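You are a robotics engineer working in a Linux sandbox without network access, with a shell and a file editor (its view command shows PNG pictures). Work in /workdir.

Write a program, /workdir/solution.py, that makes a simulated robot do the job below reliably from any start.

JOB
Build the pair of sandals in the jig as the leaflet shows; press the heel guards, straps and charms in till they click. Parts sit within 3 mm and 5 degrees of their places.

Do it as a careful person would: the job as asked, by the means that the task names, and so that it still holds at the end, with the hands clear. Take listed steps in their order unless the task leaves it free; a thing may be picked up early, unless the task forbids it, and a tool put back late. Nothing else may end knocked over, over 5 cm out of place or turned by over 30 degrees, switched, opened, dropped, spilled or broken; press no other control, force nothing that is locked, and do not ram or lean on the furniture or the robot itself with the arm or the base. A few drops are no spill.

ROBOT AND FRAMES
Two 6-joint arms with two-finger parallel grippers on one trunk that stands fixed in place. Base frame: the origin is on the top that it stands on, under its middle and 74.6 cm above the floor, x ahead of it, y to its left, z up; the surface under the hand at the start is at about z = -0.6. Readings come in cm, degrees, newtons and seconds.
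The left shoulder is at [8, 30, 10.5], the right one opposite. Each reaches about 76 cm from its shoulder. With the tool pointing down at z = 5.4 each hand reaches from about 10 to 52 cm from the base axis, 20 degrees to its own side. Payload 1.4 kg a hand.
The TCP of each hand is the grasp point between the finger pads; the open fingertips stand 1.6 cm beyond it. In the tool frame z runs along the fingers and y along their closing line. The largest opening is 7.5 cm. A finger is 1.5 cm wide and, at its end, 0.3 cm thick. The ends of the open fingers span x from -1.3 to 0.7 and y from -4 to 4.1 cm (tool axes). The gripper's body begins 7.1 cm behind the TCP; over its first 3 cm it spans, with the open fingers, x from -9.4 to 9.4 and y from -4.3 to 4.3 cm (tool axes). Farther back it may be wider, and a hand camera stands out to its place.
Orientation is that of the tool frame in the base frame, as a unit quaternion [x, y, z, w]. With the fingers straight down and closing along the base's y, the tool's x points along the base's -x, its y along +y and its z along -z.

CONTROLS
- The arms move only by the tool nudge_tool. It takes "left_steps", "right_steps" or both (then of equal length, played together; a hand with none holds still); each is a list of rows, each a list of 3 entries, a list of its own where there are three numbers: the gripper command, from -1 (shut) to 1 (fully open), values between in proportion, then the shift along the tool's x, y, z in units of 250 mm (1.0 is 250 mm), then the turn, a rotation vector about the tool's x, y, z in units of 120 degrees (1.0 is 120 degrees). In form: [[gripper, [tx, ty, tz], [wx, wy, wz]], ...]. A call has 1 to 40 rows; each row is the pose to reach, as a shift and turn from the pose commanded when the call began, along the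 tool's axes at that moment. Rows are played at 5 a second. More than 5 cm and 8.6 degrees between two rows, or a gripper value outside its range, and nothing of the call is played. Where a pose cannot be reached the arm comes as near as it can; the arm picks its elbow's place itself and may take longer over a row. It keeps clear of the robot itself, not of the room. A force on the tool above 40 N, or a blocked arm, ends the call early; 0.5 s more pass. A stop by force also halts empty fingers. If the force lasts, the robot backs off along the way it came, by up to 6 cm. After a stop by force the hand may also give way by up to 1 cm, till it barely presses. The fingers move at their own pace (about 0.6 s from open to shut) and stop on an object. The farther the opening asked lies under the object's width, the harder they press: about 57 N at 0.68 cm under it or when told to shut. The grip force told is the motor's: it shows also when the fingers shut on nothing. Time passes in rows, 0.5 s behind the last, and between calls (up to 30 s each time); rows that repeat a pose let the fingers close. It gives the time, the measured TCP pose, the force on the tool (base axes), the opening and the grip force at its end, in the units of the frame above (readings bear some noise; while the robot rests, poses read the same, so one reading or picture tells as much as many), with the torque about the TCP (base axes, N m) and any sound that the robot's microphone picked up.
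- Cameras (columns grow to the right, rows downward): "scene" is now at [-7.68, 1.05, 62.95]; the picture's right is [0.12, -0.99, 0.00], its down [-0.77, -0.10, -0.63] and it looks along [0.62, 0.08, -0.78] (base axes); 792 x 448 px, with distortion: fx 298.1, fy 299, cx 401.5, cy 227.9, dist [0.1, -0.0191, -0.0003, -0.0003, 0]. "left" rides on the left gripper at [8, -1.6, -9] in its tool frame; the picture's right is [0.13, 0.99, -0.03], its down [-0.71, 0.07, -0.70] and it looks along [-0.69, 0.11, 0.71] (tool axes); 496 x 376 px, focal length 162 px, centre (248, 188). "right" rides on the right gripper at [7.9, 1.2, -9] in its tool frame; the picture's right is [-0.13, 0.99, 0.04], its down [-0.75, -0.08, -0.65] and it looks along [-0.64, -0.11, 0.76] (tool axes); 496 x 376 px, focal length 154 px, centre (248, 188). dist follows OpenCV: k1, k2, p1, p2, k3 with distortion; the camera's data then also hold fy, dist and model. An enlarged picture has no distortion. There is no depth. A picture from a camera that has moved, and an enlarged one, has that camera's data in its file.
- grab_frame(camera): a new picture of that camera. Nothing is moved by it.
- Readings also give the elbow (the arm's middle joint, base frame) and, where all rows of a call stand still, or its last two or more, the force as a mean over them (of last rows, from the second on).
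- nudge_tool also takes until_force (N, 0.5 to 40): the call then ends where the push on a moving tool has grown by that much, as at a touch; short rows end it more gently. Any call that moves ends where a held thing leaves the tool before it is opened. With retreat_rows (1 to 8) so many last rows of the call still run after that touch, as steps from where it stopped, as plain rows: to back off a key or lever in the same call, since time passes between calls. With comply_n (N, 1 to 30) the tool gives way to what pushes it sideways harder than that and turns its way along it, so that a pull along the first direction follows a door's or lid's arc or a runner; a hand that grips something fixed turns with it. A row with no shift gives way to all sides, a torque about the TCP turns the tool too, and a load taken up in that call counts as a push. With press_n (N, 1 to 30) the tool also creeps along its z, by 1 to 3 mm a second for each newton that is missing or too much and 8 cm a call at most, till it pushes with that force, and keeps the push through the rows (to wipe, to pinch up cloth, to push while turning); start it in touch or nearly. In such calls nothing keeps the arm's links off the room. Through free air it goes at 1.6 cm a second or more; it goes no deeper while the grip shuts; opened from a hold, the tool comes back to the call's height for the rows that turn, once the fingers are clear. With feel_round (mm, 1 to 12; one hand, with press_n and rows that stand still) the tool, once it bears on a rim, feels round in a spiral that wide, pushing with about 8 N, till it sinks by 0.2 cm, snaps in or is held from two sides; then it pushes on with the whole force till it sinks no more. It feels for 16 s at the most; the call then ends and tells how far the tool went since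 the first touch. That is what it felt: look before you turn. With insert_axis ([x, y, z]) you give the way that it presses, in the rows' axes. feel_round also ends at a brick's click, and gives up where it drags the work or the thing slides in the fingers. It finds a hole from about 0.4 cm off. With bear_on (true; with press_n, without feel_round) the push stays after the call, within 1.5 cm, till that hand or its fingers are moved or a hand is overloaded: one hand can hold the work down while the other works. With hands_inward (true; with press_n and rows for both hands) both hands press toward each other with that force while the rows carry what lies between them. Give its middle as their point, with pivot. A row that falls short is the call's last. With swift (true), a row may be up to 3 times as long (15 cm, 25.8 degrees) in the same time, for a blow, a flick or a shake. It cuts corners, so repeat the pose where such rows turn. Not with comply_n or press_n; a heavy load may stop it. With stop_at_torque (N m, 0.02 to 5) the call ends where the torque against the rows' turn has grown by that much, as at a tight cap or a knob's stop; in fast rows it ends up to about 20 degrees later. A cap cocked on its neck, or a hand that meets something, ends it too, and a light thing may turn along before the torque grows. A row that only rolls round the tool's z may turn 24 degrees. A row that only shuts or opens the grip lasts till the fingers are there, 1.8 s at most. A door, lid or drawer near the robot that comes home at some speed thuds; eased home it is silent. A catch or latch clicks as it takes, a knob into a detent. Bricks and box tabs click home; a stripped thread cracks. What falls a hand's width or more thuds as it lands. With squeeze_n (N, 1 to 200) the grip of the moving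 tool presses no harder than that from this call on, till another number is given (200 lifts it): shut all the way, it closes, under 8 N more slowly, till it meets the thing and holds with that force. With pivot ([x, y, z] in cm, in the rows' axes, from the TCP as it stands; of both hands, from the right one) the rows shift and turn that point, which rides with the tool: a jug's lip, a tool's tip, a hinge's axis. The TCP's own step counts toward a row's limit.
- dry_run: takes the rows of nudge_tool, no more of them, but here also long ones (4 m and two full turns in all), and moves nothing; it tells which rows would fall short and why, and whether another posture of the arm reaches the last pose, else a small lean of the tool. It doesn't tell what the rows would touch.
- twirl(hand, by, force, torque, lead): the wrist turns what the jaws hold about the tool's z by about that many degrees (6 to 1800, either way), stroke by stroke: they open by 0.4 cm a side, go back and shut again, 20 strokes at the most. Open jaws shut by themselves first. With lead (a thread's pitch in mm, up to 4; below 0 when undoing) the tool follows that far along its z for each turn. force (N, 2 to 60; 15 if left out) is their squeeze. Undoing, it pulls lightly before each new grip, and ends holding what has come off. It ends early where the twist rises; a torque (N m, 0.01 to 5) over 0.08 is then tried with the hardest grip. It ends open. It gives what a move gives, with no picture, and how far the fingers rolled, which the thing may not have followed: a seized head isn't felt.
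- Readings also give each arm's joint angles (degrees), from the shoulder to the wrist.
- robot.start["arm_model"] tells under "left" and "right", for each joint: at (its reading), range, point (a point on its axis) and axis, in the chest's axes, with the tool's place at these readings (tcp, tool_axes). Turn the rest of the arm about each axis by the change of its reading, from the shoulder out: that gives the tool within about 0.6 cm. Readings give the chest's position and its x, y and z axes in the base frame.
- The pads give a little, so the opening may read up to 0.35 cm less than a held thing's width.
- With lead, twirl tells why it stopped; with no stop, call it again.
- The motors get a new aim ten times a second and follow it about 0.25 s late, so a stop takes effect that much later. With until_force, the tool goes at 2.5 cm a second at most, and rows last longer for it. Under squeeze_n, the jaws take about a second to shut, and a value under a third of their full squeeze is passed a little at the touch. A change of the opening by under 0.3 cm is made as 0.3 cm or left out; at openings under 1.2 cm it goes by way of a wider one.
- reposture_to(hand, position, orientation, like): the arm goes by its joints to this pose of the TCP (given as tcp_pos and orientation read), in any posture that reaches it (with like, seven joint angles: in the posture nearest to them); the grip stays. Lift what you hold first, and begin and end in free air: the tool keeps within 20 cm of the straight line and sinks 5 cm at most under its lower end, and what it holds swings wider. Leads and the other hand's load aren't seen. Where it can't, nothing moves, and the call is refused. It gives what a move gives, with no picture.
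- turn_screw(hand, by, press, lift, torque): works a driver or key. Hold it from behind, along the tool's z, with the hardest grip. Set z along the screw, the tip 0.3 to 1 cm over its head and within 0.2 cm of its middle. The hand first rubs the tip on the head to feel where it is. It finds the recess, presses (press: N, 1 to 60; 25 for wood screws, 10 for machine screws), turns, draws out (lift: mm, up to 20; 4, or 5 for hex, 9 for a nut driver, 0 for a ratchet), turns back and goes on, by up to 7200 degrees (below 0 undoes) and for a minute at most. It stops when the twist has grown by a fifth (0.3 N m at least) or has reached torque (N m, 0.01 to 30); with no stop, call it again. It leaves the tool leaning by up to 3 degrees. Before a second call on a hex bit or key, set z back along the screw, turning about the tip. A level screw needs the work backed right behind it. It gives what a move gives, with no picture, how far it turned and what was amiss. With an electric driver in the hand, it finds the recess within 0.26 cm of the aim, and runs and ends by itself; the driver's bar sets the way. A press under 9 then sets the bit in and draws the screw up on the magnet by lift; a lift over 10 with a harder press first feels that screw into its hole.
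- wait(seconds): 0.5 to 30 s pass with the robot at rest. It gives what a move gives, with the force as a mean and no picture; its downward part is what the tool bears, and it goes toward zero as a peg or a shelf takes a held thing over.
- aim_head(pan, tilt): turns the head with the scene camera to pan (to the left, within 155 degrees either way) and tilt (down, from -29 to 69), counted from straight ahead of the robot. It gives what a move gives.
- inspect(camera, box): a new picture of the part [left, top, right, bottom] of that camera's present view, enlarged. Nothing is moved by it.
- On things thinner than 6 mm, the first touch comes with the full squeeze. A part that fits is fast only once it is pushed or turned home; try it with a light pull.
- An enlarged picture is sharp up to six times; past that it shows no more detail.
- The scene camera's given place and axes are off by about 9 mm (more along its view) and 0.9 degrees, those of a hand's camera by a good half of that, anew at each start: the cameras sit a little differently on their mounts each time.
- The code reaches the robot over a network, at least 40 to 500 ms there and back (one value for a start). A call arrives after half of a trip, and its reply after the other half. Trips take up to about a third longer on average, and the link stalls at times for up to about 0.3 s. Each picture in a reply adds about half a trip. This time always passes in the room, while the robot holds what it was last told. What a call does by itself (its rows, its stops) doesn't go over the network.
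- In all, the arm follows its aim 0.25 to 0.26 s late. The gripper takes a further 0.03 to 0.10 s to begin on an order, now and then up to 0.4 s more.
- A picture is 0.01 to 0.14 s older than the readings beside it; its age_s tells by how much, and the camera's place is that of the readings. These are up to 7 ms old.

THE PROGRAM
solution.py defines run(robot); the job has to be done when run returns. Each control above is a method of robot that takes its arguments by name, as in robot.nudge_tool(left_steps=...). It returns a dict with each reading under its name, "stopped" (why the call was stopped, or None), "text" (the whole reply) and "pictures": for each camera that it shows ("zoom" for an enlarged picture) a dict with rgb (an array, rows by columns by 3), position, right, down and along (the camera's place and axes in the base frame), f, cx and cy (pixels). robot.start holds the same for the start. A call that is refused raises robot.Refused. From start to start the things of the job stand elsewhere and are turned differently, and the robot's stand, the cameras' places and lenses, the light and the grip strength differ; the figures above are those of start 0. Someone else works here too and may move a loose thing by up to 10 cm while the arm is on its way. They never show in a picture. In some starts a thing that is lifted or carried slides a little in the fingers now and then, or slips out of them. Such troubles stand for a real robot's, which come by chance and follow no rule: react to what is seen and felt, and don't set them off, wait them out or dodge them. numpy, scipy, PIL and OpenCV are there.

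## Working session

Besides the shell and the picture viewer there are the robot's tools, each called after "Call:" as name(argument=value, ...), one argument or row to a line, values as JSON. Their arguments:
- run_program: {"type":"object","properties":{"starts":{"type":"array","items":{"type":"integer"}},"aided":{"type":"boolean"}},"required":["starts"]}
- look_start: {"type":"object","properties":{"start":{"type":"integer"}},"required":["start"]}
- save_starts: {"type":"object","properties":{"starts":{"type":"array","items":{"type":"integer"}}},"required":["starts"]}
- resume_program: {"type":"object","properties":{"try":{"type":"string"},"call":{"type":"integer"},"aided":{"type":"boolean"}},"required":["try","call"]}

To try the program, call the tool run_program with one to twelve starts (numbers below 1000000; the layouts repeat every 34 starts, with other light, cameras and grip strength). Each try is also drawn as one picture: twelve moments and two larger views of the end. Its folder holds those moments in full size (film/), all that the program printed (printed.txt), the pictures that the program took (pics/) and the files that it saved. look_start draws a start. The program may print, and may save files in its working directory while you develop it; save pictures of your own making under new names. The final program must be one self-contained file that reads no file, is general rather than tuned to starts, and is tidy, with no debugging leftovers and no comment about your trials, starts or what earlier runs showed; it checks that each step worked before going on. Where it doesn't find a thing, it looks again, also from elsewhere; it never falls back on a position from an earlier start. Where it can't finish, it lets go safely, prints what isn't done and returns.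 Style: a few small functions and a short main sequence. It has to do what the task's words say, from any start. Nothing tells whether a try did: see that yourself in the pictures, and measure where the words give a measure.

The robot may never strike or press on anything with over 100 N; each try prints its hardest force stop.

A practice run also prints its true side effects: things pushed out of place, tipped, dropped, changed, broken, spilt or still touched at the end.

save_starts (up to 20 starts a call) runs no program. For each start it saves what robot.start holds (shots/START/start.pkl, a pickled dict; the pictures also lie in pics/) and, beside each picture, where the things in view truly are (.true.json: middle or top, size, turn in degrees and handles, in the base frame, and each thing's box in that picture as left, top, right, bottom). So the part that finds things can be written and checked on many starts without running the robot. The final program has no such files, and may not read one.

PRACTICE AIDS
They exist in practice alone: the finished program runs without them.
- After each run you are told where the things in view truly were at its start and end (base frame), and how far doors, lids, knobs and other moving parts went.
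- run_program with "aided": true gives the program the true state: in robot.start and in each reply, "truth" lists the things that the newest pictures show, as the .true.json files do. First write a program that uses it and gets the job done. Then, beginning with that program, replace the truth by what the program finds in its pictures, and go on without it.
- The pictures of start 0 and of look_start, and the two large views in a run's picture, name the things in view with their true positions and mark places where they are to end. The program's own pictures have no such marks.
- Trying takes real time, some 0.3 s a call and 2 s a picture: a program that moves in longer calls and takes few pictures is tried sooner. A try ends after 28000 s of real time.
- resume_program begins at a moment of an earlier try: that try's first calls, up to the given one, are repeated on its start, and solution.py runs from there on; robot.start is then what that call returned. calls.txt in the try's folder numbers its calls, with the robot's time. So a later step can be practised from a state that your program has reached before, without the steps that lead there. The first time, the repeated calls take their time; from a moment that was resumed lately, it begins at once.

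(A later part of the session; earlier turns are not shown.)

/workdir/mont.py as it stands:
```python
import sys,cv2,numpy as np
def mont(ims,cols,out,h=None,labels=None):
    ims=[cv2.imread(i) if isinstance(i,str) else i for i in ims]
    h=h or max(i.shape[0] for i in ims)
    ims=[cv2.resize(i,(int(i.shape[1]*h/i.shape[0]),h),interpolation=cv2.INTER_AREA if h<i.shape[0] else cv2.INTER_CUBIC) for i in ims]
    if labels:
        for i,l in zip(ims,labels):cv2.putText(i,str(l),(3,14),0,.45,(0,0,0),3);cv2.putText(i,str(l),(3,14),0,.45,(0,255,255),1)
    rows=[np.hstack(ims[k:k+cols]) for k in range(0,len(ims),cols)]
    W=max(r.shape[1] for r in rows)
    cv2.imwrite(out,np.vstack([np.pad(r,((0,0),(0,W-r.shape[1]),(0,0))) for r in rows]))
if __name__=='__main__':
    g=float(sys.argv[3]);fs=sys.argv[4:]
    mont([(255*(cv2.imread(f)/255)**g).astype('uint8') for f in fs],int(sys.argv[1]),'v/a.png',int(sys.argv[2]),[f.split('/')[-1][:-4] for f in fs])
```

```bash
cd /workdir && cat src/6_*.py src/7_*.py; cat devrun.py
```

```text
# ------------------------------------------------------------------ keeping clear

def box(low, high, step):
    """Points on a box's faces."""
    sides = [np.linspace(a, b, int((b - a) / step) + 2) for a, b in zip(low, high)]
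    grid = np.stack(np.meshgrid(*sides), -1).reshape(-1, 3)
    return grid[((grid == low) | (grid == high)).any(1)]


BODY = np.vstack([box((-9.4, -4.6, -11), (1.5, 4.6, -7.1), 1.6), box((1.5, -3.3, -11), (9.6, 3.3, -7.3), 1.6),
                  box((-8.5, -4, -20), (0, 4, -11), 3)])
BODY_CORNERS = np.vstack([box((-9.4, -4.6, -11), (9.6, 4.6, -7.1), 6), box((-8.5, -4, -20), (0, 4, -19), 9)])
HAND_BALLS = np.array([(-3.8, 0, -6.1), (4, 0, -10)])
BASE_PLATE = rounded(8.6, 21.7, .2)


def bones(arm, q):
    """Points along the arm's links, from the shoulder to the hand."""
    frames = arm.base @ chain(q)
    local = {1: [(0, 0, 0), (0, 0, 9), (0, 0, 18)], 2: [(0, 0, 0), (-6, 0, 3), (-6, 0, 10), (-6, 0, 17)], 3: [(0, 0, 0)], 5: [(0, 0, 0)]}
    return np.concatenate([move(frames[..., j, :, :], points) for j, points in local.items()], -2)


class Room:
    """The height of all that stands on the table, widened for fingers, hands and links."""
    chart = Chart((-72, -60), (72, 48), .2)

    def __init__(self, heights):
        self.fine = cv2.dilate(heights, cv2.getStructuringElement(cv2.MORPH_CROSS, (3, 3)))
        self.wide = cv2.dilate(heights, cv2.getStructuringElement(cv2.MORPH_ELLIPSE, (9, 9)))
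        self.vast = cv2.dilate(heights, np.ones((51, 51), 'uint8'))

    def headroom(self, heights, points):
        return (points[..., 2] - self.chart.lookup(heights, points)).min(-1)

    def in_sight(self, eye, point):
        """Whether nothing but the point's close surroundings hides it."""
        ray = point + unit(eye - point)[..., None, :] * np.arange(1.5, 12, .4)[:, None]
        return self.headroom(self.fine, ray) > 0


def stamp(heights, mesh, T):
    """Raises the height map by a shape."""
    triangles = move(T, mesh.tri)
    triangles = triangles[np.cross(triangles[:, 1] - triangles[:, 0], triangles[:, 2] - triangles[:, 0])[:, 2] > 1e-5]
    low = np.maximum(Room.chart.cells(triangles.min((0, 1))).astype(int) - 1, 0)
    area = heights[low[1]:low[1] + int(5 * mesh.size) + 4, low[0]:low[0] + int(5 * mesh.size) + 4]
    layer, tops = np.zeros_like(area), triangles[..., 2].max(1)
    for k in np.argsort(tops) if area.size else []:
        Room.chart.paint(layer, triangles[k, :, :2] - low * Room.chart.step, tops[k])
    for floor in mesh.floors:
        Room.chart.paint(layer, move(T, floor)[:, :2] - low * Room.chart.step, move(T, floor)[:, 2].max())
    np.maximum(area, layer, out=area)


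def bare_table(stand):
    """Height map of the walls, the jig with its bolts and the arms' base plates."""
    x, y, _ = np.moveaxis(Room.chart.points(), -1, 0)
    heights = np.where((x < TABLE[0, 0] - 4) | (y > TABLE[1, 1]), 99, 0).astype('f')
    for outline, height in [(PLATE, JIG_TOP), *((pocket, POCKET_FLOOR) for pocket in POCKETS)]:
        Room.chart.paint(heights, outline, height)
    for side, bolt in zip((-1, 1), BOLTS):
        Room.chart.paint(heights, circle(.6, 12, bolt[:2]), .65)
        Room.chart.paint(heights, move(stand, ring(BASE_PLATE + (6, 30 * side), 0)), 1.3)
    Room.chart.paint(heights, move(stand, ring(circle(6), 0)), 3)
    return heights


def distance(a, b):
    """The least distance between two sets of points."""
    return norm(a[..., None, :] - b[..., None, :, :], axis=-1).min((-1, -2))


def shoulder_gap(T, arm, q, body=7.3, camera=2.2):
    """How far a hand at T, taken as a ball for its body and one for its camera, keeps from an arm's foot and shoulder."""
    foot = move(arm.base, [(0, 0, -8), (0, 0, -4.2), (0, 5.5, -10), (0, -5.5, -10)])
    upper_arm = move(arm.base @ chain(q)[..., 1, :, :], np.outer((0, 4, 8, 12), (0, 0, 1)))
    balls = (move(T, [(-3.8, 0, -6.1)]), body), (move(T, [(7.9, 1.3, -10.2), (7.9, -1.3, -10.2)]), camera)
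    return np.min([distance(centres, post) - radius - 4.2 for centres, radius in balls for post in (foot, upper_arm)], 0)


def arm_is_clear(arm, q, room, margin=.7):
    """Whether the links clear the room, and the arm clears the trunk, the other arm and its own shoulder."""
    other, T, read = arm.other, arm.place(q), q - arm.terms[2]
    links, hand = bones(arm, q), move(T, BODY_CORNERS)
    trunk = move(arm.stand, np.linspace((0, 0, 0), (-7, 0, 60), 13))
    other_hand = move(other.place(other.home), HAND_BALLS)
    others = np.vstack([bones(other, other.home), trunk, other_hand])
    wrist = move(inv(arm.base), links[..., -1:, :])[..., 0, :2]
    plate = norm((abs(move(inv(arm.base @ lift(-10.5)), hand)) - (4.5, 11, 1.5)).clip(0), axis=-1).min(-1)
    spare = [arm.leeway(q) - 1, norm(wrist, axis=-1) - 5.5, plate - 1.5, room.headroom(room.vast, links[..., 1:, :]) - 4,
             distance(links, others) - 11.5, distance(hand, others[2:]) - 6.5, distance(move(T, HAND_BALLS), other_hand) - 16.5,
             shoulder_gap(T, other, other.home) - .3, shoulder_gap(T, arm, q, 6.4, 3.4), shoulder_gap(arm.place(read), arm, read)]
    return np.min(spare + [abs(q - barred).max(-1) - 6 for barred in arm.barred], 0) > margin


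def joint_path(postures, stride):
    """Postures from the first through all others, so spaced that the tool moves at most `stride` cm between them."""
    path = [postures[:1]]
    for a, b in zip(postures, postures[1:]):
        T = forward(np.linspace(a, b, 21))
        fastest = max(norm(gap(T[:-1], T[1:]).reshape(-1, 2, 3) / [[1], [1.8]], axis=2).max(), abs(b - a).max() / 50)
        path.append(np.linspace(a, b, int(np.ceil(20 * fastest / stride)) + 1)[1:])
    return np.vstack(path)


def detours(start, goal):
    """Postures by which a route might lead, the shortest ways first."""
    def vias(q):
        tucked = [np.array([q[0], *middle, 0, q[5]]) for middle in ((-10, 110, 75), (-15, 85, 80))]
        return [[q - (0, back, 0, 0, 0, 0)] for back in (0, 5, 10, 16, 24)] + [[t] for t in tucked] + [[q - (0, 6, 0, 0, 0, 0), t] for t in tucked]
    ways = [np.array([start, *a, *b[::-1], goal]) for a in vias(start) for b in vias(goal)]
    yield from sorted(ways, key=lambda way: norm(np.diff(way, axis=0) * (1, 1, .8, .5, .4, .3), axis=1).sum())
    for _ in range(150):
        yield np.array([start, *(np.array([start, goal]) + RANDOM.normal((0, -10, 0, -5, 0, 0), 14, (2, 6))), goal])


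def plan_route(arm, goal, room, load=np.zeros((0, 3))):
    """A joint path on which the hand and its load gain height quickly and pass well over everything."""
    points = np.vstack([BODY, finger_points(max(arm.width, arm.opening))[::3], load])
    for way in detours(arm.q, goal) if arm.leeway(goal) > 0 else []:
        path = joint_path(way, 1.2)
        T = arm.place(path)
        travelled = np.r_[0, norm(np.diff(T[:, :2, 3], axis=0), axis=1).cumsum()]
        free = room.headroom(room.wide, move(T, points))
        needed = np.minimum(2.5, np.minimum(free[0] + .4 * travelled, free[-1] + .4 * (travelled[-1] - travelled)))
        clear = arm_is_clear(arm, path, room, 0)
        if (free > np.minimum(needed, 2.8) - .3).all() and clear[clear.argmax():].all() and clear[:8].any():
            return way
    raise Trouble('no clear way for the %s arm' % arm.side)


def travel(arm, goal, room, load=np.zeros((0, 3))):
    way = plan_route(arm, goal, room, load)
    path = joint_path(np.vstack([arm.command, arm.commands(way[1:])]), 3.2 if len(load) else 4.3)
    arm.play(np.vstack([path[1:], path[-1:]]))


def park(arm, room, swing=50, bow=-30):
    """Raises the arm out of the other one's way, swung outward and bowed forward by as nearly these angles as it can."""
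    wanted = swing if arm.side == 'left' else -swing, bow
    for turned, shoulder in sorted(itertools.product(range(-60, 61, 10), range(-30, 21, 10)), key=lambda way: abs(np.subtract(way, wanted)) @ (3, 1)):
        q = np.array([turned, shoulder, 55 - .8 * shoulder, 75, 0, 0])
        if arm_is_clear(arm, q, room) and room.headroom(room.wide, move(arm.place(q), np.vstack([BODY, (0, 0, TIP)]))) > 2:
            arm.home = q
            return travel(arm, q, room) if abs(arm.q - q).max() > 5 else None
    raise Trouble('no room to park the %s arm' % arm.side)


def natural(arm, point, lean, twist):
    """Tool orientations at a point: leaning outward from the arm's base, and twisted about the tool's axis."""
    radial = point - arm.base[:3, 3]
    return turn('z', np.degrees(np.arctan2(radial[1], radial[0]))) @ turn('y', 180. - lean) @ turn('z', twist)


def viewpoints(arm, point, size, room):
    """Postures from which the hand's camera sees the point well, with their costs."""
    spots = np.array([(1.5, 0, 7), (3, 0, 10), (-3, 0, 9), (-6, 0, 14)]) * (1, 1, 1 + size / 50)
    lean, twist, spot = (a.ravel() for a in np.meshgrid(np.arange(-30, 46, 15.), np.arange(-90, 91, 30.), np.arange(4)))
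    R = natural(arm, point, lean, twist)
    T = pose(point - (R[:, :3, :3] @ spots[spot, :, None])[..., 0], R)
    q = arm.joints(T)
    good = arm.leeway(q) > 3
    T, q, cost = T[good], q[good], (np.maximum(lean, -3 * lean) / 20 + abs(twist) / 90 + spot)[good]
    good = arm_is_clear(arm, q, room) & (room.headroom(room.wide, move(T, np.vstack([BODY, finger_points(WIDEST)]))) > 1.5)
    return q[good], (cost + 4 * ~room.in_sight((T @ arm.mount)[:, :3, 3], point))[good]


# ------------------------------------------------------------------ getting to know the work place

def pocket_white(view, jig=np.eye(4)):
    """The colour of the pockets' light grey floors."""
    spots = ring([(x * side, y) for side in (-1, 1) for x in (4, 5, 6) for y in range(-5, 6)], POCKET_FLOOR)
    pixels = view.project(move(jig, spots))
    x, y = pixels[view.shows(pixels)].round().astype(int).T
    colours = view.rgb[y, x].astype(float)
    return np.median(colours[colours.min(1) >= np.median(colours.min(1))], 0)


def sight_jig(view):
    """Where the jig seems to be, for a camera whose pose may be a few centimetres and degrees off."""
    chart = Chart((-18, -18), (18, 18), .25)
    fits = match_outlines(view, chart, .7, [PLATE, *POCKETS], np.arange(-12, 13, 2))
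    guess = peaks(chart, .7 - JIG_TOP, *fits, 1, 1)[0][1]
    best = guess, 0
    for shake in range(12):
        start = nudged(guess, RANDOM.normal(0, (.4, .4, .8, 3, 3, 1)) * (shake > 0))
        best = max(best, fit(JIG, guess, [view], (5, 5, 5, 9, 9, 9), scales=(6, 4, 3, 2, 1, 1), start=start), key=lambda f: f[1])
        if best[1] > .65:
            break
    return best


def calibrate(arm, room):
    """Shows the jig to the hand's camera from all round, and fits the arm's errors to that."""
    middle, visited, whites = np.array([0, 0, JIG_TOP]), [], []
    spots = [middle + (x, y, 0) for x, y in ((0, 0), (-4, -4), (4, -4), (4, 4), (-4, 4))]
    for _ in range(18):
        q, cost = (np.concatenate(column) for column in zip(*(viewpoints(arm, spot, 30, room) for spot in spots)))
        novelty = np.min([norm((q - v) * (2, 1, 1, 1, 1, .5), axis=1) for v in visited], 0) if visited else 0
        visited.append(q[np.argmax(novelty - 8 * cost)])
        try:
            travel(arm, visited[-1], room)
        except Trouble:
            continue
        view = arm.view(middle, 26)
        T, score = fit(JIG, np.eye(4), [view], (1, 1, 1, 3, 3, 3), scales=(4, 3, 2, 1, 1))
        if score < .65:
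            T, score = sight_jig(view)
        log('jig', arm.side, score, gap(np.eye(4), T))  # DEV
        if score > .55:
            arm.sightings.append((arm.read, arm.command - arm.read, inv(view.T) @ T))
            arm.calibrate()
            whites.append(pocket_white(view, T))
            arm.white = np.median(whites, 0)
        if len(arm.sightings) >= 10:
            log('calibrated', arm.side, arm.calibrate().std(0), arm.white)  # DEV
            return
    raise Trouble('the %s camera does not make out the jig' % arm.side)


def scene_tiles(robot, whole):
    """Enlarged pictures that together cover the table within the arms' reach."""
    pixels = whole.project(Chart((-12, -76), (76, 76), 2).points().reshape(-1, 3))
    pixels = pixels[whole.shows(pixels)]
    width, height = whole.size // 4
    for top in np.arange(pixels[:, 1].min(), pixels[:, 1].max(), height - 8).clip(0, whole.size[1] - height):
        row = pixels[abs(pixels[:, 1] - top - height / 2) < height / 2, 0]
        for left in np.linspace(row.min(), row.max() - width, int(np.ceil((np.ptp(row) - 10) / (width - 10)))).clip(0):
            reply = robot.inspect(camera='scene', box=[int(left), int(top), int(left + width), int(top + height)])
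            yield reply['pictures']['zoom']


def scene_view(robot):
    picture = robot.grab_frame(camera='scene')['pictures']['scene']
    return View(picture, camera_pose(picture))


def find_stand(robot):
    """The robot's pose in the jig's frame, roughly."""
    for pan in (0, 20, -20):
        robot.aim_head(pan=pan, tilt=60)
        T, score = find_jig(scene_view(robot))
        if score > .45:
            robot.aim_head(pan=float(.5 * np.degrees(np.arctan2(T[1, 3], T[0, 3]))), tilt=60)
            return inv(T)
    raise Trouble('the jig is not in sight')


def overview(robot, stand, earlier=None):
    """A sharp picture of the whole table. Its camera is placed by the jig, or as in an earlier one."""
    picture = stitch(list(scene_tiles(robot, scene_view(robot))))
    if earlier:
        return View(picture, *earlier)
    view = View(picture, stand @ camera_pose(picture))
    T, score = fit(JIG, np.eye(4), [view.cropped((0, 0, 0), 34)], (1.5, 1.5, 1.5, 1, 1, 3), scales=(5, 3, 2, 1, 1))
    view.T = inv(T) @ view.T
    view.white = pocket_white(view)
    log('overview', score, gap(np.eye(4), T), view.white)  # DEV
    return view


def robot_silhouette(view, arms):
    """Mask of what the robot itself covers in the view."""
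    ball, stand = box((-3.2,) * 3, (3.2,) * 3, 10), arms[0].stand
    pieces = [move(stand, np.vstack([ring(circle(5.5), 0), ring(circle(2.5, 8, (-8, 0)), 35)]))]
    for arm in arms:
        joints = np.vstack([move(arm.base, (0, 0, -7)), bones(arm, arm.q)[[0, 3, 4, 7, 8]]])
        pieces += [np.vstack([a + ball, b + ball]) for a, b in zip(joints, joints[1:])]
        pieces += [move(arm.tool, np.vstack([BODY_CORNERS, finger_points(WIDEST)])), move(arm.base, ring(BASE_PLATE, -10))]
    return np.any([silhouette(view, piece) for piece in pieces], 0)


def feel_height(arm, room):
    """Touches the jig with the shut fingers, to learn how far they stand from the camera."""
    spots = ring([(0, y) for y in range(-8, 9, 2)], JIG_TOP)
    spots = spots[Room.chart.lookup(room.wide, spots) <= JIG_TOP + .01]
    grasps = make_grasps([((0, 0, 0), 0, 0, 0), ((0, 0, 0), 90, 0, 0)], np.arange(-15., 16, 5), [(.07, 0, 0)], (0,))
    costs = workable(arm, lift(.6) @ pose(spots), grasps, np.zeros((len(spots), len(grasps.pose))), room, 1)
    if np.isfinite(costs).any():
        i, k = np.unravel_index(costs.argmin(), costs.shape)
        T, arm.opening = pose(spots[i]) @ grasps.pose[k], 0
        travel(arm, arm.joints(lift(1.5) @ T), room)
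        arm.touch_down(T, JIG_TOP)
        log('touch', arm.side, move(arm.tool, finger_points(0))[:, 2].min() - JIG_TOP, arm.terms[1, :3])  # DEV
        arm.touches.append((arm.read, arm.command - arm.read))
        arm.calibrate()
        arm.rise(2)


def hover(part, T, heights):
    """How far a part at T would float over what lies under it; below 0 if it would be sunk in that."""
    points = move(T, part.mesh.points)
    drops = points[:, 2].min() - Room.chart.lookup(heights, points)
    return drops[abs(drops).argmin()]


class Bench:
    """The two arms, and what is known of the things on the table."""

    def __init__(self, robot):
        self.robot, self.stand, self.active, self.scene_camera = robot, find_stand(robot), None, None
        self.rack, self.parts = make_parts()
        self.jig, self.ground = self.parts[0].host, bare_table(self.stand)
        self.arms = left, right = Arm(robot, 'left', self.stand), Arm(robot, 'right', self.stand)
        left.other, right.other = right, left
        self.clutter = (4.7 + 1.2 * (Room.chart.points()[..., 1] - 15).clip(0, 18)).astype('f')
        self.unseen = np.ones(PLAN.shape, bool)

    def things(self):
        return [thing for thing in (self.jig, self.rack, *self.parts) if thing.T is not None]

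    def loose(self):
        return [part for part in self.parts if part.T is not None and not part.placed and all(part is not arm.load for arm in self.arms)]

    def neighbours(self, part, reach):
        distances = {other: part.distance_to([*other.outline, other.middle]) for other in self.loose() if other is not part}
        return [other for other in sorted(distances, key=distances.get) if distances[other] < reach]

    def at_rest(self, part, T):
        """The pose, freed of small errors in tilt and height."""
        rests = np.concatenate(part.symmetry[:, :3, :3] @ np.transpose(part.rests), 1).T @ T[:3, :3].T
        middle, level = pose(move(T, part.mesh.middle)), rests[:, 2].min() < -.995
        if level:
            T = middle @ righted(rests[rests[:, 2].argmin()]) @ inv(middle) @ T
        drop = hover(part, T, self.heights(part))
        return lift(-drop * (drop < .62 * level)) @ T

    def confirm(self, part, T):
        """Takes a part's pose from a close look. What was taken for a small unknown thing there was this part."""
        part.T, part.confirmed, part.seen_closely, part.searches, part.hints = T, True, True, [], []
        if not in_its_host(part):
            part.T = self.at_rest(part, T)
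        for patch in self.unknown_things():
            self.clutter[patch & Room.chart.lookup(patch, [part.middle[:2], *part.outline]).any()] = 0

    def lying_on(self, part):
        return [other for other in self.neighbours(part, 0) if other.middle[2] > part.middle[2] + .3 and other.mesh.size < part.mesh.size]

    def in_the_way(self, part):
        """Loose parts that lie on this one or on the jig, or behind the jig where a strap would bar the way to them."""
        others = [other for other in self.loose() if other is not part]
        behind = [other for other in others if part.kind == 'strap' and other.kind == 'charm' and other.middle[1] > 9]
        return self.lying_on(part) + [other for other in others if self.jig.distance_to([other.middle]) < -.3] + behind

    def heights(self, without=None):
        heights = self.ground.copy()
        for thing in self.things()[1:]:
            if thing is not without and all(thing is not arm.load for arm in self.arms):
                stamp(heights, thing.mesh, thing.T)
        return heights

    def room(self, without=None):
        return Room(np.maximum(self.heights(without), self.clutter))

    def blockers(self, arm, thing):
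        """Triangles of all that may hide the thing from the hand's camera."""
        near = [other for other in self.things()[1:] if other is not thing and thing.distance_to([*other.outline, other.middle]) < 3]
        return np.vstack([move(arm.tool, finger_triangles(arm.width)), *(move(lift(.06) @ other.T, other.mesh.tri) for other in near)])

    def viewpoints(self, point, size, tried=()):
        """Ways to look at a point, unlike those tried, the best first: cost, line of sight, posture and arm."""
        room, options = self.room(), []
        for arm in self.arms:
            q, cost = viewpoints(arm, point, size, room)
            sight = unit((arm.place(q) @ arm.mount)[:, :3, 3] - point)
            cost += norm(point - arm.base[:3, 3]) / 12 + (arm is not self.active) + sum(5 * sight @ way for way in tried)
            options += zip(cost, sight, q, itertools.repeat(arm))
        return sorted(options, key=lambda option: option[0])

    def go(self, arm, q, opening=None):
        """Takes an arm, with what it holds, to a posture, once the other arm is out of its way."""
        room = self.room()
        park(arm.other, room)
        self.active, arm.clicked, arm.opening = arm, False, arm.opening if opening is None else opening
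        if arm.load:
            samples = arm.load.mesh.points[::len(arm.load.mesh.points) // 80]
            return travel(arm, q, room, move(inv(arm.grasp), samples))
        travel(arm, q, room)

    def survey(self, bow):
        """Looks over the table for all that has no known place. What the arms hide depends on how far they bow."""
        for arm in self.arms:
            park(arm, self.room(), 0, bow)
        view = overview(self.robot, self.stand, self.scene_camera)
        self.scene_camera = view.T, view.white
        wanted = [thing for thing in (self.rack, *self.parts) if thing.T is None]
        clutter, unseen = find_parts(view, wanted, self.things(), self.ground, robot_silhouette(view, self.arms))
        clutter = np.where(self.unseen, clutter, (clutter | unseen) & (Room.chart.lookup(self.clutter, PLAN.points()) > 0))
        self.unseen &= unseen
        self.clutter = clutter_heights(clutter, self.unseen)
        snap_plan(self, view)  # DEV
        for arm in self.arms:
            park(arm, self.room())

    def look_over(self, point):
        """Looks round a point on the table with a hand's camera, for all that has no known place."""
        for _, _, q, arm in self.viewpoints(point, 30)[:1]:
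            self.go(arm, q, WIDEST)
            view = arm.view(point, 26)
            hand = np.any([silhouette(view, move(arm.tool, np.vstack(finger_rings(WIDEST, side)))) for side in (-1, 1)], 0)
            region = (norm(PLAN.points() - point, axis=-1) < 20) & (Room.chart.lookup(self.clutter, PLAN.points()) < 4)
            find_parts(view, [part for part in self.parts if part.T is None], self.things(), self.ground, hand, .48, region)
            log(' look_over', point, [p.name for p in self.parts if p.T is None]); snap(view, self.jig, self.jig.T)  # DEV

    def unknown_things(self):
        """Masks of the low things on the table that have not been recognised."""
        labels, count = ndimage.label(self.clutter > 0)
        return [labels == k for k in range(1, count + 1) if self.clutter[labels == k].max() < 4]

    def searches(self, part):
        """Ways to look for a part: where it was last, among unknown things, where the scene camera sees badly, and everywhere."""
        first = [np.zeros(3), *move(self.stand, [(16, 40, 0), (16, -40, 0)])]
        rest = [*ring(circle(9, 4), 0), *move(self.stand, [(x, y, 0) for x in (18, 36, 54, 0) for y in range(-54, 55, 18)])]
        unknown = [Room.chart.points()[patch].mean(0) for patch in self.unknown_things() if (self.ground[patch] > 0).mean() < .3]
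        ways = [(self.look_over, part.last_places[-1:]), (part.follow_hint, [.24] * 3), (self.look_over, sorted(unknown, key=norm)[:5] + first),
                (self.survey, (-30, 20)), (part.follow_hint, [.24] * 4), (self.look_over, rest), (part.follow_hint, [.24] * 4)]
        return [(search, where) for search, wheres in ways for where in wheres]

    def find(self, part):
        """Goes on with the search for a part till there is something that may be it."""
        part.searches = part.searches or self.searches(part)
        while part.searches:
            search, where = part.searches.pop(0)
            with contextlib.suppress(Trouble):
                search(where)
            if part.T is not None:
                return
        part.wrong_places = []
        raise Trouble('the %s is not in sight' % part.name)

    def prepare(self):
        self.survey(-30)
        for arm in self.arms:
            room = self.room()
            park(arm.other, room)
            calibrate(arm, room)
            feel_height(arm, room)
            self.active, arm.stand = arm, arm.base @ inv(arm.mounting)
        self.stand = (self.arms[0].stand + self.arms[1].stand) / 2
        self.ground = bare_table(self.stand)
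        self.survey(20)
"""dev wrapper: counts calls, pickles checkpoints; RESUME=(folder,call) continues from one"""
import re,pickle,sys,traceback,time
import sandals
from sandals import *
class Counted:
    def __init__(s,robot):s.r=robot;s.start=robot.start;s.Refused=robot.Refused
    def __getattr__(s,n):
        f=getattr(s.r,n)
        def g(**k):
            COUNT[1]+=1
            r=f(**k);COUNT[2]=r.get('time_s',COUNT[2])
            if n in('nudge_tool','wait'):
                odd=[l for l in r['text'].split('\n') if not re.match(r'(left|right)(_tcp|_orien|_contact|_torque|_grip|_joint|_elbow|_mean| joints allow)|chest|head pan|time_s|stops so far',l)]
                if odd:log('   TEXT',' | '.join(odd)[:200])
            return r
        return g
def save(bench):
    R=bench.robot;bench.robot=None;keepers=[(a.robot,a.reply) for a in bench.arms]
    for a in bench.arms:a.robot=None;a.reply={k:v for k,v in a.reply.items() if k!='pictures'}
    M=[(p,p.mesh) for p in [bench.rack]+bench.parts]
    for p,m in M:p.mesh=None
    import gzip
    with gzip.open('ck%04d.pkl'%COUNT[1],'wb',1) as f:pickle.dump(bench,f)
    for p,m in M:p.mesh=m
    bench.robot=R
    for a in bench.arms:a.robot=R
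def loadck(folder,call):
    import gzip;f='/workdir/runs/%s/ck%04d.pkl'%(folder,call)
    try:bench=pickle.load(gzip.open(f))
    except gzip.BadGzipFile:bench=pickle.load(open(f,'rb'))
    rack,parts=make_parts()
    for p,n in zip([bench.rack]+bench.parts,[rack]+parts):
        p.mesh,p.seat,p.entry,p.rests=n.mesh,n.seat,n.entry,n.rests
        for k,v in n.__dict__.items():p.__dict__.setdefault(k,v)
    return bench
def reach(b,p):
    examine(b,p)
    if any(len(ways_to_take(a,p,b.room(p)).pose) for a in b.arms):p.ok=True
    else:set_aside(b,p)
def go(robot,resume=None,last=18,then=None):
    robot=Counted(robot);t0=time.time()
    if resume:
        bench=loadck(*resume);bench.robot=robot;COUNT[1]=resume[1]
        for a in bench.arms:a.robot=robot;a.clicked=False
    else:
        bench=Bench(robot);bench.prepare()
    todo=list(bench.parts[:last] if isinstance(last,int) else bench.parts if last=='reach' else [bench.parts[i] for i in last]);spent=Counter();skip=set();now=None;dumped=resume
    while 1:
        lost=[p for p in bench.parts if p not in skip and (p.T is None or p.kind=='charm' and not p.confirmed)]
        if not lost and not dumped:
            dumped=1;pickle.dump((bench.stand,{p.name:p.T for p in [bench.rack]+bench.parts},bench.clutter.astype('f2')),open('layout.pkl','wb'))
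            if last=='reach':todo=[p for p in todo if p not in skip and not any(len(ways_to_take(a,p,bench.room(p)).pose) for a in bench.arms)]
        left=[p for p in todo if p not in skip and (not hasattr(p,'ok') if last=='reach' else not p.placed and p.host.placed and not any(o in skip and o.host is p.host and o.T is not None and bench.jig.distance_to([o.middle])<0 for o in bench.parts))]
        if not left:break
        step,part=(examine,lost[0]) if lost else (reach if last=='reach' else advance,left[0])
        if part is not now and (not lost or part.T is None):now=part;log('==',part.name,'real %.0f cpu %.0f'%(time.time()-t0,time.process_time()))
        if spent[part]>(130 if last=='reach' else 330):skip.add(part);log('GAVE UP');continue
        if step is not examine:save(bench)
        c=COUNT[1]
        try:attempt(bench,step,part)
        except Exception:log('CRASH',traceback.format_exc());spent[part]+=100
        spent[part]+=max(COUNT[1]-c,12)
    log('ALL DONE');save(bench)
    for a in bench.arms:park(a,bench.room())
```

```bash
cd /workdir && cat src/8_*.py; cat src/1z*.py
```

```text
# ------------------------------------------------------------------ choosing grasps

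# By kind: squeeze (N), force that presses it home (N), height of the approach, how far short of its seat it is let go
Handling = namedtuple('Handling', 'squeeze force rise short')
HANDLING = {'sole': Handling(14, 6, 2.4, 0), 'cushion': Handling(9, 6, 1.8, .5), 'footbed': Handling(10, 6, 1.8, .27),
            'guard': Handling(6, 34, 3.4, .5), 'strap': Handling(6, 34, 2.4, .4), 'charm': Handling(200, 34, 2.2, 0)}
# Where on the pads a part may sit: x in the tool's frame, distance from the tip, cost
PADS = [(.07, .75, 0), (.07, .42, .2), (.07, .28, .5), (.4, .23, 1), (-.3, .23, 1)]
DEEP_PADS = [(.07, 1.5, 0), (.07, 1.1, .7)]
Grasps = namedtuple('Grasps', 'pose width opening cost')
Place = namedtuple('Place', 'host T cost short is_seat', defaults=(0, 0, False))
Move = namedtuple('Move', 'cost arm grasp width opening place')


def opposite_sides(outline, z, step):
    """Pinches across an outline that will not slip."""
    for angle in np.arange(0, 180, step):
        R = turn('z', angle)[:2, :2]
        along, aside = (outline @ R).T
        a, b = aside[along > along.max() - .03], aside[along < along.min() + .03]
        skew = max(a.min() - b.max(), b.min() - a.max(), 0) / np.ptp(along)
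        if skew < .4:
            centre = R @ ((along.max() + along.min()) / 2, (a.mean() + b.mean()) / 2)
            yield (*centre, z), angle, np.ptp(along), 8 * skew + .7 * (max(np.ptp(a), np.ptp(b)) < .25 * np.ptp(along)) + np.ptp(along) / 2


def pinches(part):
    """Where the fingers may close on a part: the point between them, their direction about z, the width and a cost."""
    top, outline = part.mesh.hull[:, 2].max(), part.mesh.hull[:, :2]
    if part.kind == 'charm':
        heights = (.47, .6 if tilt(part.T) < 135 else .27)
        return [(*pinch, cost + extra) for z, extra in zip(heights, (0, .7)) for *pinch, cost in opposite_sides(outline, z, 9)]
    if part.kind == 'cushion':
        return list(opposite_sides(outline, top - .1, 15))
    if part.kind == 'footbed':
        return [((0, y, top - .15), 0, 4.9, abs(y - .5) / 3) for y in (-1, .5, 2, 3.5)]
    if part.kind == 'sole':
        sides = [[np.interp(y, *side[np.argsort(side[:, 1])].T[::-1]) for side in (outline[outline[:, 0] < 0], outline[outline[:, 0] > 0])]
                 for y in (-1, -2.5, -4)]
        return [(((a + b) / 2, y, -.4), 0, b - a, -y / 4) for y, (a, b) in zip((-1, -2.5, -4), sides)]
    if part.kind == 'guard':
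        return [((0, -.44, top / 2 + z), 0, 4.89, abs(z) / 2) for z in (-1.3, -.6, 0, .6, 1.3)]
    return [((0, .3, 2.3), 0, 5.84, 4), ((0, 0, top - 1), 90, 5.6, 0)]


def make_grasps(points, pitches, pads, margins):
    """Poses of the tool in a part's frame."""
    rows = [(pose(point) @ turn('z', angle + flip) @ turn('y', 180 + pitches) @ pose((-x, 0, depth - TIP)),
             width, min(WIDEST, width + 2 * margin), cost + pad_cost + 4 * (margins[0] - margin))
            for (point, angle, width, cost), flip, (x, depth, pad_cost), margin in itertools.product(points, (-90, 90), pads, margins)]
    poses, *others = zip(*rows)
    return Grasps(np.concatenate(poses), *(np.repeat(column, len(pitches)) for column in others))


def deepened(grasps, corners):
    """The grasps, pushed on till each fingertip has passed the corner that it will close on."""
    _, across, along = np.moveaxis(move(inv(grasps.pose), corners), -1, 0)
    contacts = [np.where(side > side.max(1, keepdims=True) - .03, along, np.inf).min(1) for side in (across, -across)]
    return grasps._replace(pose=grasps.pose @ pose(np.outer((np.max(contacts, 0) + .22 - TIP).clip(0), (0, 0, 1))))


def grasps_of(part):
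    most = 42 if len(part.rests) == 1 else 180
    pitches = np.arange(-most, min(most + 1, 180), 5. if part.kind == 'guard' else 6.)
    if part.kind == 'charm':
        return deepened(make_grasps(pinches(part), pitches, PADS[1:], (.55, .3)), part.mesh.hull)
    if part.kind != 'guard':
        return make_grasps(pinches(part), pitches, PADS, (.55, .3))
    across = make_grasps(pinches(part), pitches, DEEP_PADS, (.55, .3))  # it turns out of a shallow pinch
    along = make_grasps([((-GUARD_HEIGHT / 2, y, x), 0, GUARD_HEIGHT, 3) for x, y in arc(2.35, 205, 335, 3)], pitches, PADS[:1], (.55, .3))
    return Grasps(*map(np.concatenate, zip(across, along._replace(pose=turn('y', 90) @ along.pose))))


def selected(grasps, which):
    return Grasps(*(column[which] for column in grasps))


def workable(arm, places, grasps, costs, room, rise, enough=np.inf, one_per=None):
    """Adds to the costs, by place and grasp, what it takes to get the hand there; infinite where that cannot be done.

    The cheapest pairs are tried first, till there are enough, and if asked only till there is one per 'place' or 'grasp'.
    """
    downward, sideways = (places[:, 2, :3] @ grasps.pose[:, :3, axis].T for axis in (2, 1))
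    pairs = np.argwhere(np.isfinite(costs) & (downward < -.5) & ((abs(sideways) < .35) | (grasps.opening == 0)))
    i, k = pairs[RANDOM.permutation(len(pairs))[:20000]].T
    T, totals = places[i] @ grasps.pose[k], np.full(costs.shape, np.inf)
    q = arm.joints(np.array([T, lift(rise) @ T]))
    slack = arm.leeway(q).min(0)
    cost = costs[i, k] + 4 * (1 + downward[i, k]) + 4 * abs(sideways[i, k]) + (10 - slack).clip(0) / 5
    order, key = np.flatnonzero(slack > 3), {'place': i, 'grasp': k, None: np.arange(len(i))}[one_per]
    order = order[room.headroom(room.wide, move(T[order], BODY_CORNERS)) > .2]
    order = order[np.argsort(cost[order])]
    while len(order) and enough > 0:
        n = order[:200]
        fingers = move(T[n], finger_points(grasps.opening[k[n]]))
        free = np.minimum(room.headroom(room.fine, fingers), room.headroom(room.wide, move(T[n], BODY)) - .2)
        cost[n] += 4 * (.3 - free).clip(0) + (.3 - room.headroom(room.wide, fingers)).clip(0, .5)
        n = n[free > .04]
        n = n[arm_is_clear(arm, q[:, n], room).all(0)]
        totals[i[n], k[n]] = cost[n]
        order, enough = order[200:][~np.isin(key[order[200:]], key[n])], enough - len(n)
    return totals


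def leaning(T, axis, lean):
    """The pose, tipped about one of its own axes."""
    return T @ pose(R=spin(np.multiply.outer(lean, axis)))


def tipped_back(part, seat, ahead, height, lean):
    """A heel guard's pose over its slot, leaning back on its foot."""
    foot = pose(move(seat, part.mesh.middle) + (0, -1, -GUARD_HEIGHT / 2))
    return pose((0, ahead, part.entry + height)) @ foot @ turn('x', lean) @ inv(foot) @ seat


def present_hold(arm):
    return Grasps(arm.grasp[None], np.array([arm.span]), np.array([arm.width + .4]), np.zeros(1))


def ways_to_take(arm, part, room):
    if arm.load:
        return present_hold(arm)
    T, grasps = part.T, grasps_of(part)
    costs = grasps.cost + norm(T[:3, 3] - arm.base[:3, 3]) / 30
    alike = [norm(angles(inv(hold) @ grasps.pose), axis=1) < 10 for side, hold in part.failed_holds[-8:] if side == arm.side]
    costs += .5 * len(alike) + np.array([0, 3, np.inf])[np.minimum(sum(alike), 2)]
    costs = workable(arm, T[None], grasps, costs[None], room, HANDLING[part.kind].rise)[0]
    return selected(grasps._replace(cost=costs), np.isfinite(costs))


def handling_costs(arm, part, places, grasps, room, **limits):
    """By place and grasp: the cost of holding the part there."""
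    _, poses, costs, short, is_seat = map(np.array, zip(*places))
    too_narrow = np.outer(is_seat, abs(grasps.pose[:, 0, 1]) > .7) & (part.kind == 'strap')  # squeezed across, it misses its slots
    costs = np.where(too_narrow, np.inf, costs[:, None] + grasps.cost)
    if part.kind == 'guard' and is_seat.all():
        for lean in (7, 14):
            costs += 4 * np.isinf(workable(arm, tipped_back(part, poses, -.3, .3, lean), grasps, costs, room, .3))
    return workable(arm, pose(np.outer(short, (0, 0, 1))) @ poses, grasps, costs, room, HANDLING[part.kind].rise, **limits)


def moves(arms, part, places, room):
    """For the places that the part can be taken to: the best move to each, the cheapest first."""
    found = []
    for arm in arms:
        grasps = ways_to_take(arm, part, room)
        if len(grasps.pose) and places:
            costs = handling_costs(arm, part, places, grasps, room, enough=400)
            found += [Move(row[k], arm, grasps.pose[k], grasps.width[k], grasps.opening[k], place)
                      for place, row, k in zip(places, costs, costs.argmin(1)) if np.isfinite(row[k])]
    return sorted(found, key=lambda option: option.cost)


def seat_places(part):
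    seats = part.seats[(tilt(part.seats) < 90) | (part.kind == 'guard' and not part.turned_over)]
    return [Place(part.host, T, 0, HANDLING[part.kind].short, True) for T in seats]


def awkwardness(part, poses):
    """How far these poses are turned from the part's seat."""
    between = inv(part.seat @ part.symmetry[:1 if part.turned_over else None])[:, None] @ poses
    turned = np.degrees(np.arccos(((np.trace(between[..., :3, :3], axis1=-2, axis2=-1) - 1) / 2).clip(-1, 1)))
    return (tilt(between) / 15 + turned / 90).min(0)


def table_places(part, arms, room):
    """Free places on the table, in front of the robot, where the part may be laid down."""
    spots = Chart(TABLE[0] + 10, (TABLE[1, 0] - 10, 20), 4).points().reshape(-1, 3) + (*RANDOM.uniform(-2, 2, 2), 0)
    clearance = Room.chart.lookup(ndimage.distance_transform_edt(room.fine == 0), spots) * Room.chart.step
    reach = np.array([abs(norm((spots - arm.base[:3, 3])[:, :2], axis=1) - 32) for arm in arms])
    costs = reach.min(0) / 8 + norm(spots, axis=1) / 25 + (11 - clearance).clip(0) / 3
    good = np.flatnonzero((clearance > 3) & (move(inv(arms[0].stand), spots)[:, 0] > 14))
    for_each_and_all = (costs + np.vstack([reach, reach.max(0)]) / 5)[:, good] + RANDOM.uniform(0, 1.5, len(good))
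    chosen = np.unique(good[np.argsort(for_each_and_all)[:, :4]])
    rests = [alike for rest in part.rests for alike in sorted(part.symmetry[:, :3, :3] @ rest, key=part.T[2, :3].dot)[:2]]
    turns = orientations(np.unique(np.round(rests, 6), axis=0), folds(1), 30) @ pose(-part.mesh.middle)
    turns[:, 2, 3] -= move(turns, part.mesh.hull)[..., 2].min(1)
    poses = (pose(spots[chosen])[:, None] @ turns).reshape(-1, 4, 4)
    samples = part.mesh.points[::len(part.mesh.points) // 60] - part.mesh.middle
    footprint = part.mesh.middle + np.vstack([samples * .4, samples + .5 * unit(samples)])
    free = Room.chart.lookup(room.wide, move(poses, footprint)).max(1) == 0
    shaky = [max(0, 12 - steadiness(part.mesh, -T[2, :3])) for T in turns]
    costs = np.add.outer(costs[chosen], shaky).ravel() + awkwardness(part, poses) + RANDOM.uniform(2, 3, len(poses))
    return [Place(None, T, cost) for T, cost in zip(poses[free], costs[free])]


def hole_places(part):
    """A charm can stand in its hole, turned any way, while the hand takes a new hold."""
    poses = part.seats[0] @ turn('z', np.arange(0, 360, 15))
    return [Place(part.host, T, cost + RANDOM.uniform(9, 10), .3) for T, cost in zip(poses, awkwardness(part, poses))]


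def slanted(part, place):
    """Ways to let a part go at a slant, from which it sinks onto a place where it lies on its side."""
    along = place.T[:3, 2]
    across = np.cross((0, 0, 1), along)
    for slant in {'charm': [12 * across], 'guard': [42 * across, 90 * along, -90 * along]}.get(part.kind, []):
        T = nudged(place.T @ pose(part.mesh.middle), np.r_[0, 0, 0, slant]) @ pose(-part.mesh.middle)
        if abs(along[2]) < .1:
            yield place._replace(T=lift(-move(T, part.mesh.hull)[:, 2].min()) @ T, cost=place.cost + 3 + norm(slant) / 10)


def stages(arms, part, room):
    """The part's seat, and then the places from which it takes one, two and three moves to get there."""
    goals = seat_places(part)
    yield goals
    places = table_places(part, arms, room) + (hole_places(part) if part.kind == 'charm' else [])
    grasps = grasps_of(part)
    fit_now = np.isfinite([workable(arm, part.T[None], grasps, grasps.cost[None], room, 1)[0] for arm in arms]).any(0)
    grasps = selected(grasps, fit_now | (RANDOM.permutation(len(grasps.pose)) < 6000))
    for _ in range(3):
        costs = np.full(len(places), np.inf)
        for arm in arms if goals else []:
            onward = handling_costs(arm, part, goals, grasps, room, one_per='grasp').min(0)
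            useful = selected(grasps._replace(cost=onward), np.isfinite(onward))
            costs = np.minimum(costs, handling_costs(arm, part, places, useful, room, one_per='place').min(1, initial=np.inf))
        goals = [place._replace(cost=cost) for place, cost in zip(places, costs) if np.isfinite(cost)]
        goals += [other for place in goals for other in slanted(part, place)]
        yield goals


def next_move(bench, part):
    """The first of the fewest moves that take the part to its seat, if there are any."""
    room = bench.room(part)
    if any(len(ways_to_take(arm, part, room).pose) for arm in bench.arms):
        for goals in stages(bench.arms, part, room):
            for plan in moves(bench.arms, part, goals, room):
                return plan


def free_slides(bench, part, room):
    """Steps by which a part can slide, with costs that are lower the easier it is to get at afterwards."""
    outline, foot = ring(part.outline, 0), move(part.T, part.mesh.hull)[:, 2].min()
    rim = np.linspace(outline, np.roll(outline, 1, 0), 8).reshape(-1, 3) + (0, 0, foot)
    core = rim - .4 * unit(rim - rim.mean(0))
    space = ndimage.distance_transform_edt(room.fine == 0) * Room.chart.step
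    for way, length in itertools.product(ring(circle(1, 24), 0), (2, 4.5, 8)):
        end = part.middle + length * way
        overlaps = (Room.chart.lookup(room.fine, core + way * np.linspace(0, length, 14)[:, None, None]) > foot + .1).sum(1)
        to_edge = [np.min([rim[:, :2] + step - TABLE[0], TABLE[1] - rim[:, :2] - step]) for step in (0, length * way[:2])]
        if np.diff(overlaps).max() <= 0 and overlaps[-1] == 0 and to_edge[1] > min(to_edge[0], 5):
            reach = min(abs(norm((end - arm.base[:3, 3])[:2]) - 32) for arm in bench.arms)
            yield length * way, 2 * max(reach, 10) - 2 * min(Room.chart.lookup(space, end), 3.5) - length / 2 + RANDOM.uniform(0, 3)


def touch_points(part, way):
    """Where the shut fingertips may start to push a part this way, with costs. A guard on its back rocks if pushed across."""
    corners = move(part.T, part.mesh.hull) - part.middle
    sides = ConvexHull(corners[:, :2]).equations
    *normal, offset = sides[(sides[:, :2] @ way[:2] / sides[:, 2]).argmax()]
    behind = part.middle - way * offset / (way[:2] @ normal) + (0, 0, corners[:, 2].min())
    cost = part.mesh.size * (1 - (way[:2] @ normal) ** 2) + 16 * (part.kind == 'guard') * np.cross(way, part.T[:3, 2])[2] ** 2
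    return [(behind - back * way, cost + 2 * abs(back - 1.2), back) for back in (.7, 1.2, 2, 3)]


def pushes(arm, part, slides, room, without):
    """For each slide that the arm can make, the best way: the cost, the arm, its tool's first pose and step, and the part's step."""
    options = [(point, step + (back - .4) * unit(step), cost + extra) for step, cost in slides for point, extra, back in touch_points(part, unit(step))]
    points, steps, costs = map(np.array, zip(*options))
    outward = np.interp(norm((part.middle - arm.base[:3, 3])[:2]), (8, 20, 40, 60), (-35, 0, 0, 35))
    aside, lean, twist = RANDOM.uniform((-50, outward - 24, -120), (50, outward + 24, 120), (600, 3)).T
    poses = turn('z', aside) @ natural(arm, part.middle, lean, twist) @ pose((-.07, 0, -TIP))
    poses[:, 2, 3] += .35 - move(poses, SHUT_TIPS)[..., 2].min(1)
    grasps = Grasps(poses, *np.zeros((3, len(poses))))
    grasps = selected(grasps, arm.leeway(arm.joints(pose(part.middle) @ poses)) > 0)
    edge_on = 1 - abs(unit(steps) @ unit(grasps.pose[:, :3, 1] * (1, 1, 0)).T)
    overhang = (-unit(steps) @ grasps.pose[:, :3, 2].T).clip(0)  # fingers that lean over a part press it down
    costs = costs[:, None] + 6 * edge_on + 40 / part.mesh.size * overhang ** 2
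    totals = workable(arm, pose(points), grasps, costs, room, HANDLING[part.kind].rise, 3000)
    for share in (1, .5):
        totals[np.isinf(workable(arm, pose(points + share * steps), grasps, totals, without, 1))] = np.inf
    for (gain, _), rows in zip(slides, np.split(np.arange(len(points)), len(slides))):
        if totals[rows].min(initial=np.inf) < np.inf:
            i = rows[totals[rows].min(1).argmin()]
            yield totals[i].min(), arm, pose(points[i]) @ grasps.pose[totals[i].argmin()], steps[i], gain


def best_slide(bench, part):
    """A way to push a part to where it is easier to get at, if possible to where a hand can take it."""
    room, without, moved = bench.room(), bench.room(part), copy.copy(part)
    slides = list(free_slides(bench, part, without))
    ways = sorted((way for arm in bench.arms if slides for way in pushes(arm, part, slides, room, without)), key=lambda way: way[0])
    for way in ways[:12]:
        moved.T = pose(way[-1]) @ part.T
        if any(len(ways_to_take(arm, moved, without).pose) for arm in bench.arms):
            return way[1:]
    return ways[0][1:] if ways else None
NOTE, LAST, COUNT = [''], [None, None], [0, 0, 0.]  # DEV
def log(*a):  # DEV
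    np.set_printoptions(precision=2, suppress=True, linewidth=250)  # DEV
    with open('log.txt', 'a') as f: print('%d %.0fs' % (COUNT[1], COUNT[2]), *[round(float(x), 2) if isinstance(x, (float, np.floating)) else x for x in a], file=f)  # DEV
def snap(view, thing, T, blockers=None, squash=None):  # DEV
    import pickle, os  # DEV
    os.makedirs('snaps', exist_ok=True); COUNT[0] += 1; v = copy.copy(view); v.blurs = {}; v.rgb = cv2.imencode('.png', view.rgb)[1]  # DEV
    pickle.dump(dict(view=v, name=thing.name, guess=thing.T, squash=squash, T=T, blockers=None if blockers is None else blockers.astype('f'), tool=LAST[1].tool, width=LAST[1].width, truth=LAST[0].get('truth')), open('snaps/%04d.pkl' % COUNT[1], 'wb'))  # DEV
def snap_plan(bench, view):  # DEV
    import pickle  # DEV
    im = np.ascontiguousarray(np.clip(from_above(view, PLAN, .6)[0] / view.white * 170, 0, 255).astype('uint8')[..., ::-1]); u = Room.chart.lookup(bench.clutter, PLAN.points())  # DEV
    im[u > 0] = im[u > 0] * .6 + np.where(u[u > 0, None] > 8, (0, 60, 100), (100, 0, 100))  # DEV
    for p in bench.things(): cv2.polylines(im, [PLAN.cells(p.outline).round().astype('int32')], 1, (255, 255, 0))  # DEV
    cv2.imwrite('plan%04d.png' % COUNT[1], im[::-1]); v = copy.copy(view); v.blurs = {}; v.rgb = cv2.imencode('.jpg', view.rgb, [1, 97])[1]  # DEV
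    pickle.dump(dict(view=v, q=[a.q for a in bench.arms], stand=bench.stand, T={p.name: p.T for p in bench.things()}), open('plan%04d.pkl' % COUNT[1], 'wb'))  # DEV
```

```bash
cd /workdir && grep -n "class Mesh" -A62 src/1_*.py; cat snaps.py | head -30; ls runs | tail -30
```

```text
160:class Mesh:
161-    """A shape's triangles, with samples along its edges: place, direction and the two faces' normals."""
162-
163-    def __init__(self, solids, step, shown=None, floors=(), like=None):
164-        self.tri, self.step, self.floors = np.concatenate(solids), step, floors
165-        normals = unit(np.cross(self.tri[:, 1] - self.tri[:, 0], self.tri[:, 2] - self.tri[:, 0]))
166-        a, b = self.tri.reshape(-1, 3), np.roll(self.tri, -1, 1).reshape(-1, 3)
167-        index = {(tuple(p), tuple(q)): i for i, (p, q) in enumerate(zip(a.round(5), b.round(5)))}
168-        pairs = np.array([(i, index[q, p]) for (p, q), i in index.items() if index.get((q, p), -1) > i])
169-        pairs = pairs[(normals[pairs[:, 0] // 3] * normals[pairs[:, 1] // 3]).sum(1) < .9999]
170-        self.pair = pairs = like.pair if like else pairs  # DEV
171-        start, span = a[pairs[:, 0]], (b - a)[pairs[:, 0]]
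172-        counts = np.maximum(1, np.round(norm(span, axis=1) / step)).astype(int)
173-        self.count = counts = like.count if like else counts  # DEV
174-        i = np.repeat(np.arange(len(pairs)), counts)
175-        self.points = start[i] + span[i] * np.concatenate([(np.arange(n) + .5) / n for n in counts])[:, None]
176-        self.along, self.face1, self.face2 = unit(span)[i], normals[pairs[i, 0] // 3], normals[pairs[i, 1] // 3]
177-        self.weight = np.minimum(1, (norm(span, axis=1) / counts)[i] / step) * (shown(self.points) if shown else 1)
178-        self.sharp = (self.face1 * self.face2).sum(1) < .72
179-        self.convex = (np.cross(self.face1, self.face2) * self.along).sum(1) > 0
180-        corners = np.unique(a.round(4), axis=0)
181-        self.hull = corners[ConvexHull(corners).vertices]
182-        self.middle = (corners.min(0) + corners.max(0)) / 2
183-        self.centre_of_mass = np.average(self.tri.sum(1) / 4, 0, np.linalg.det(self.tri))
184-        self.size = 2 * norm(corners - self.middle, axis=1).max()
185-
186-    def squashed(self, grasp, share):
187-        """The shape as it looks when the fingers press it to this share of its width."""
188-        mesh, axis = copy.copy(self), grasp[:3, 1]
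189-        mesh.points, mesh.tri = (p + (share - 1) * ((p - grasp[:3, 3]) @ axis)[..., None] * axis for p in (self.points, self.tri))
190-        return mesh
from dev import *
import sys
def loadsnap(run,n):
    d=pickle.load(open(f'/workdir/runs/{run}/snaps/{int(n):04d}.pkl','rb'));d['view'].rgb=cv2.imdecode(d['view'].rgb,1);return d
rack,parts=make_parts();P={p.name:p for p in [rack,parts[0].host]+parts}
if __name__=='__main__':
    fs=[];run=None
    import os;args=[]
    for a in sys.argv[2:]:
        if 'start' in a:run=a;continue
        lo,hi=int(a.split('-')[0]),int(a.split('-')[-1]);args+=[(run,n) for n in range(lo,hi+1) if os.path.exists(f'runs/{run}/snaps/{n:04d}.pkl')]
    for run,a in args:
        d=loadsnap(run,a);s=600/d['view'].rgb.shape[1]
        f=f'v/s_{run[-7:]}_{a}.png';cv2.imwrite(f,draw(d['view'],[(P[d['name']].mesh.squashed(*d['squash']) if d.get('squash') else P[d['name']].mesh,d['T'])],s,d['blockers']));fs.append(f)
    import subprocess;subprocess.run(['python3','mont.py',sys.argv[1],os.environ.get('H','220'),'1',*fs])
049_start147
049_start148
049_start154
049_start157
049_start159
049_start166
049_start168
050_start170
050_start171
050_start172
050_start173
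050_start174
050_start175
050_start176
050_start177
050_start180
050_start186
051_start212
051_start213
051_start215
051_start216
051_start217
051_start218
051_start219
051_start221
051_start222
051_start223
051_start224
051_start227
052_start223
```

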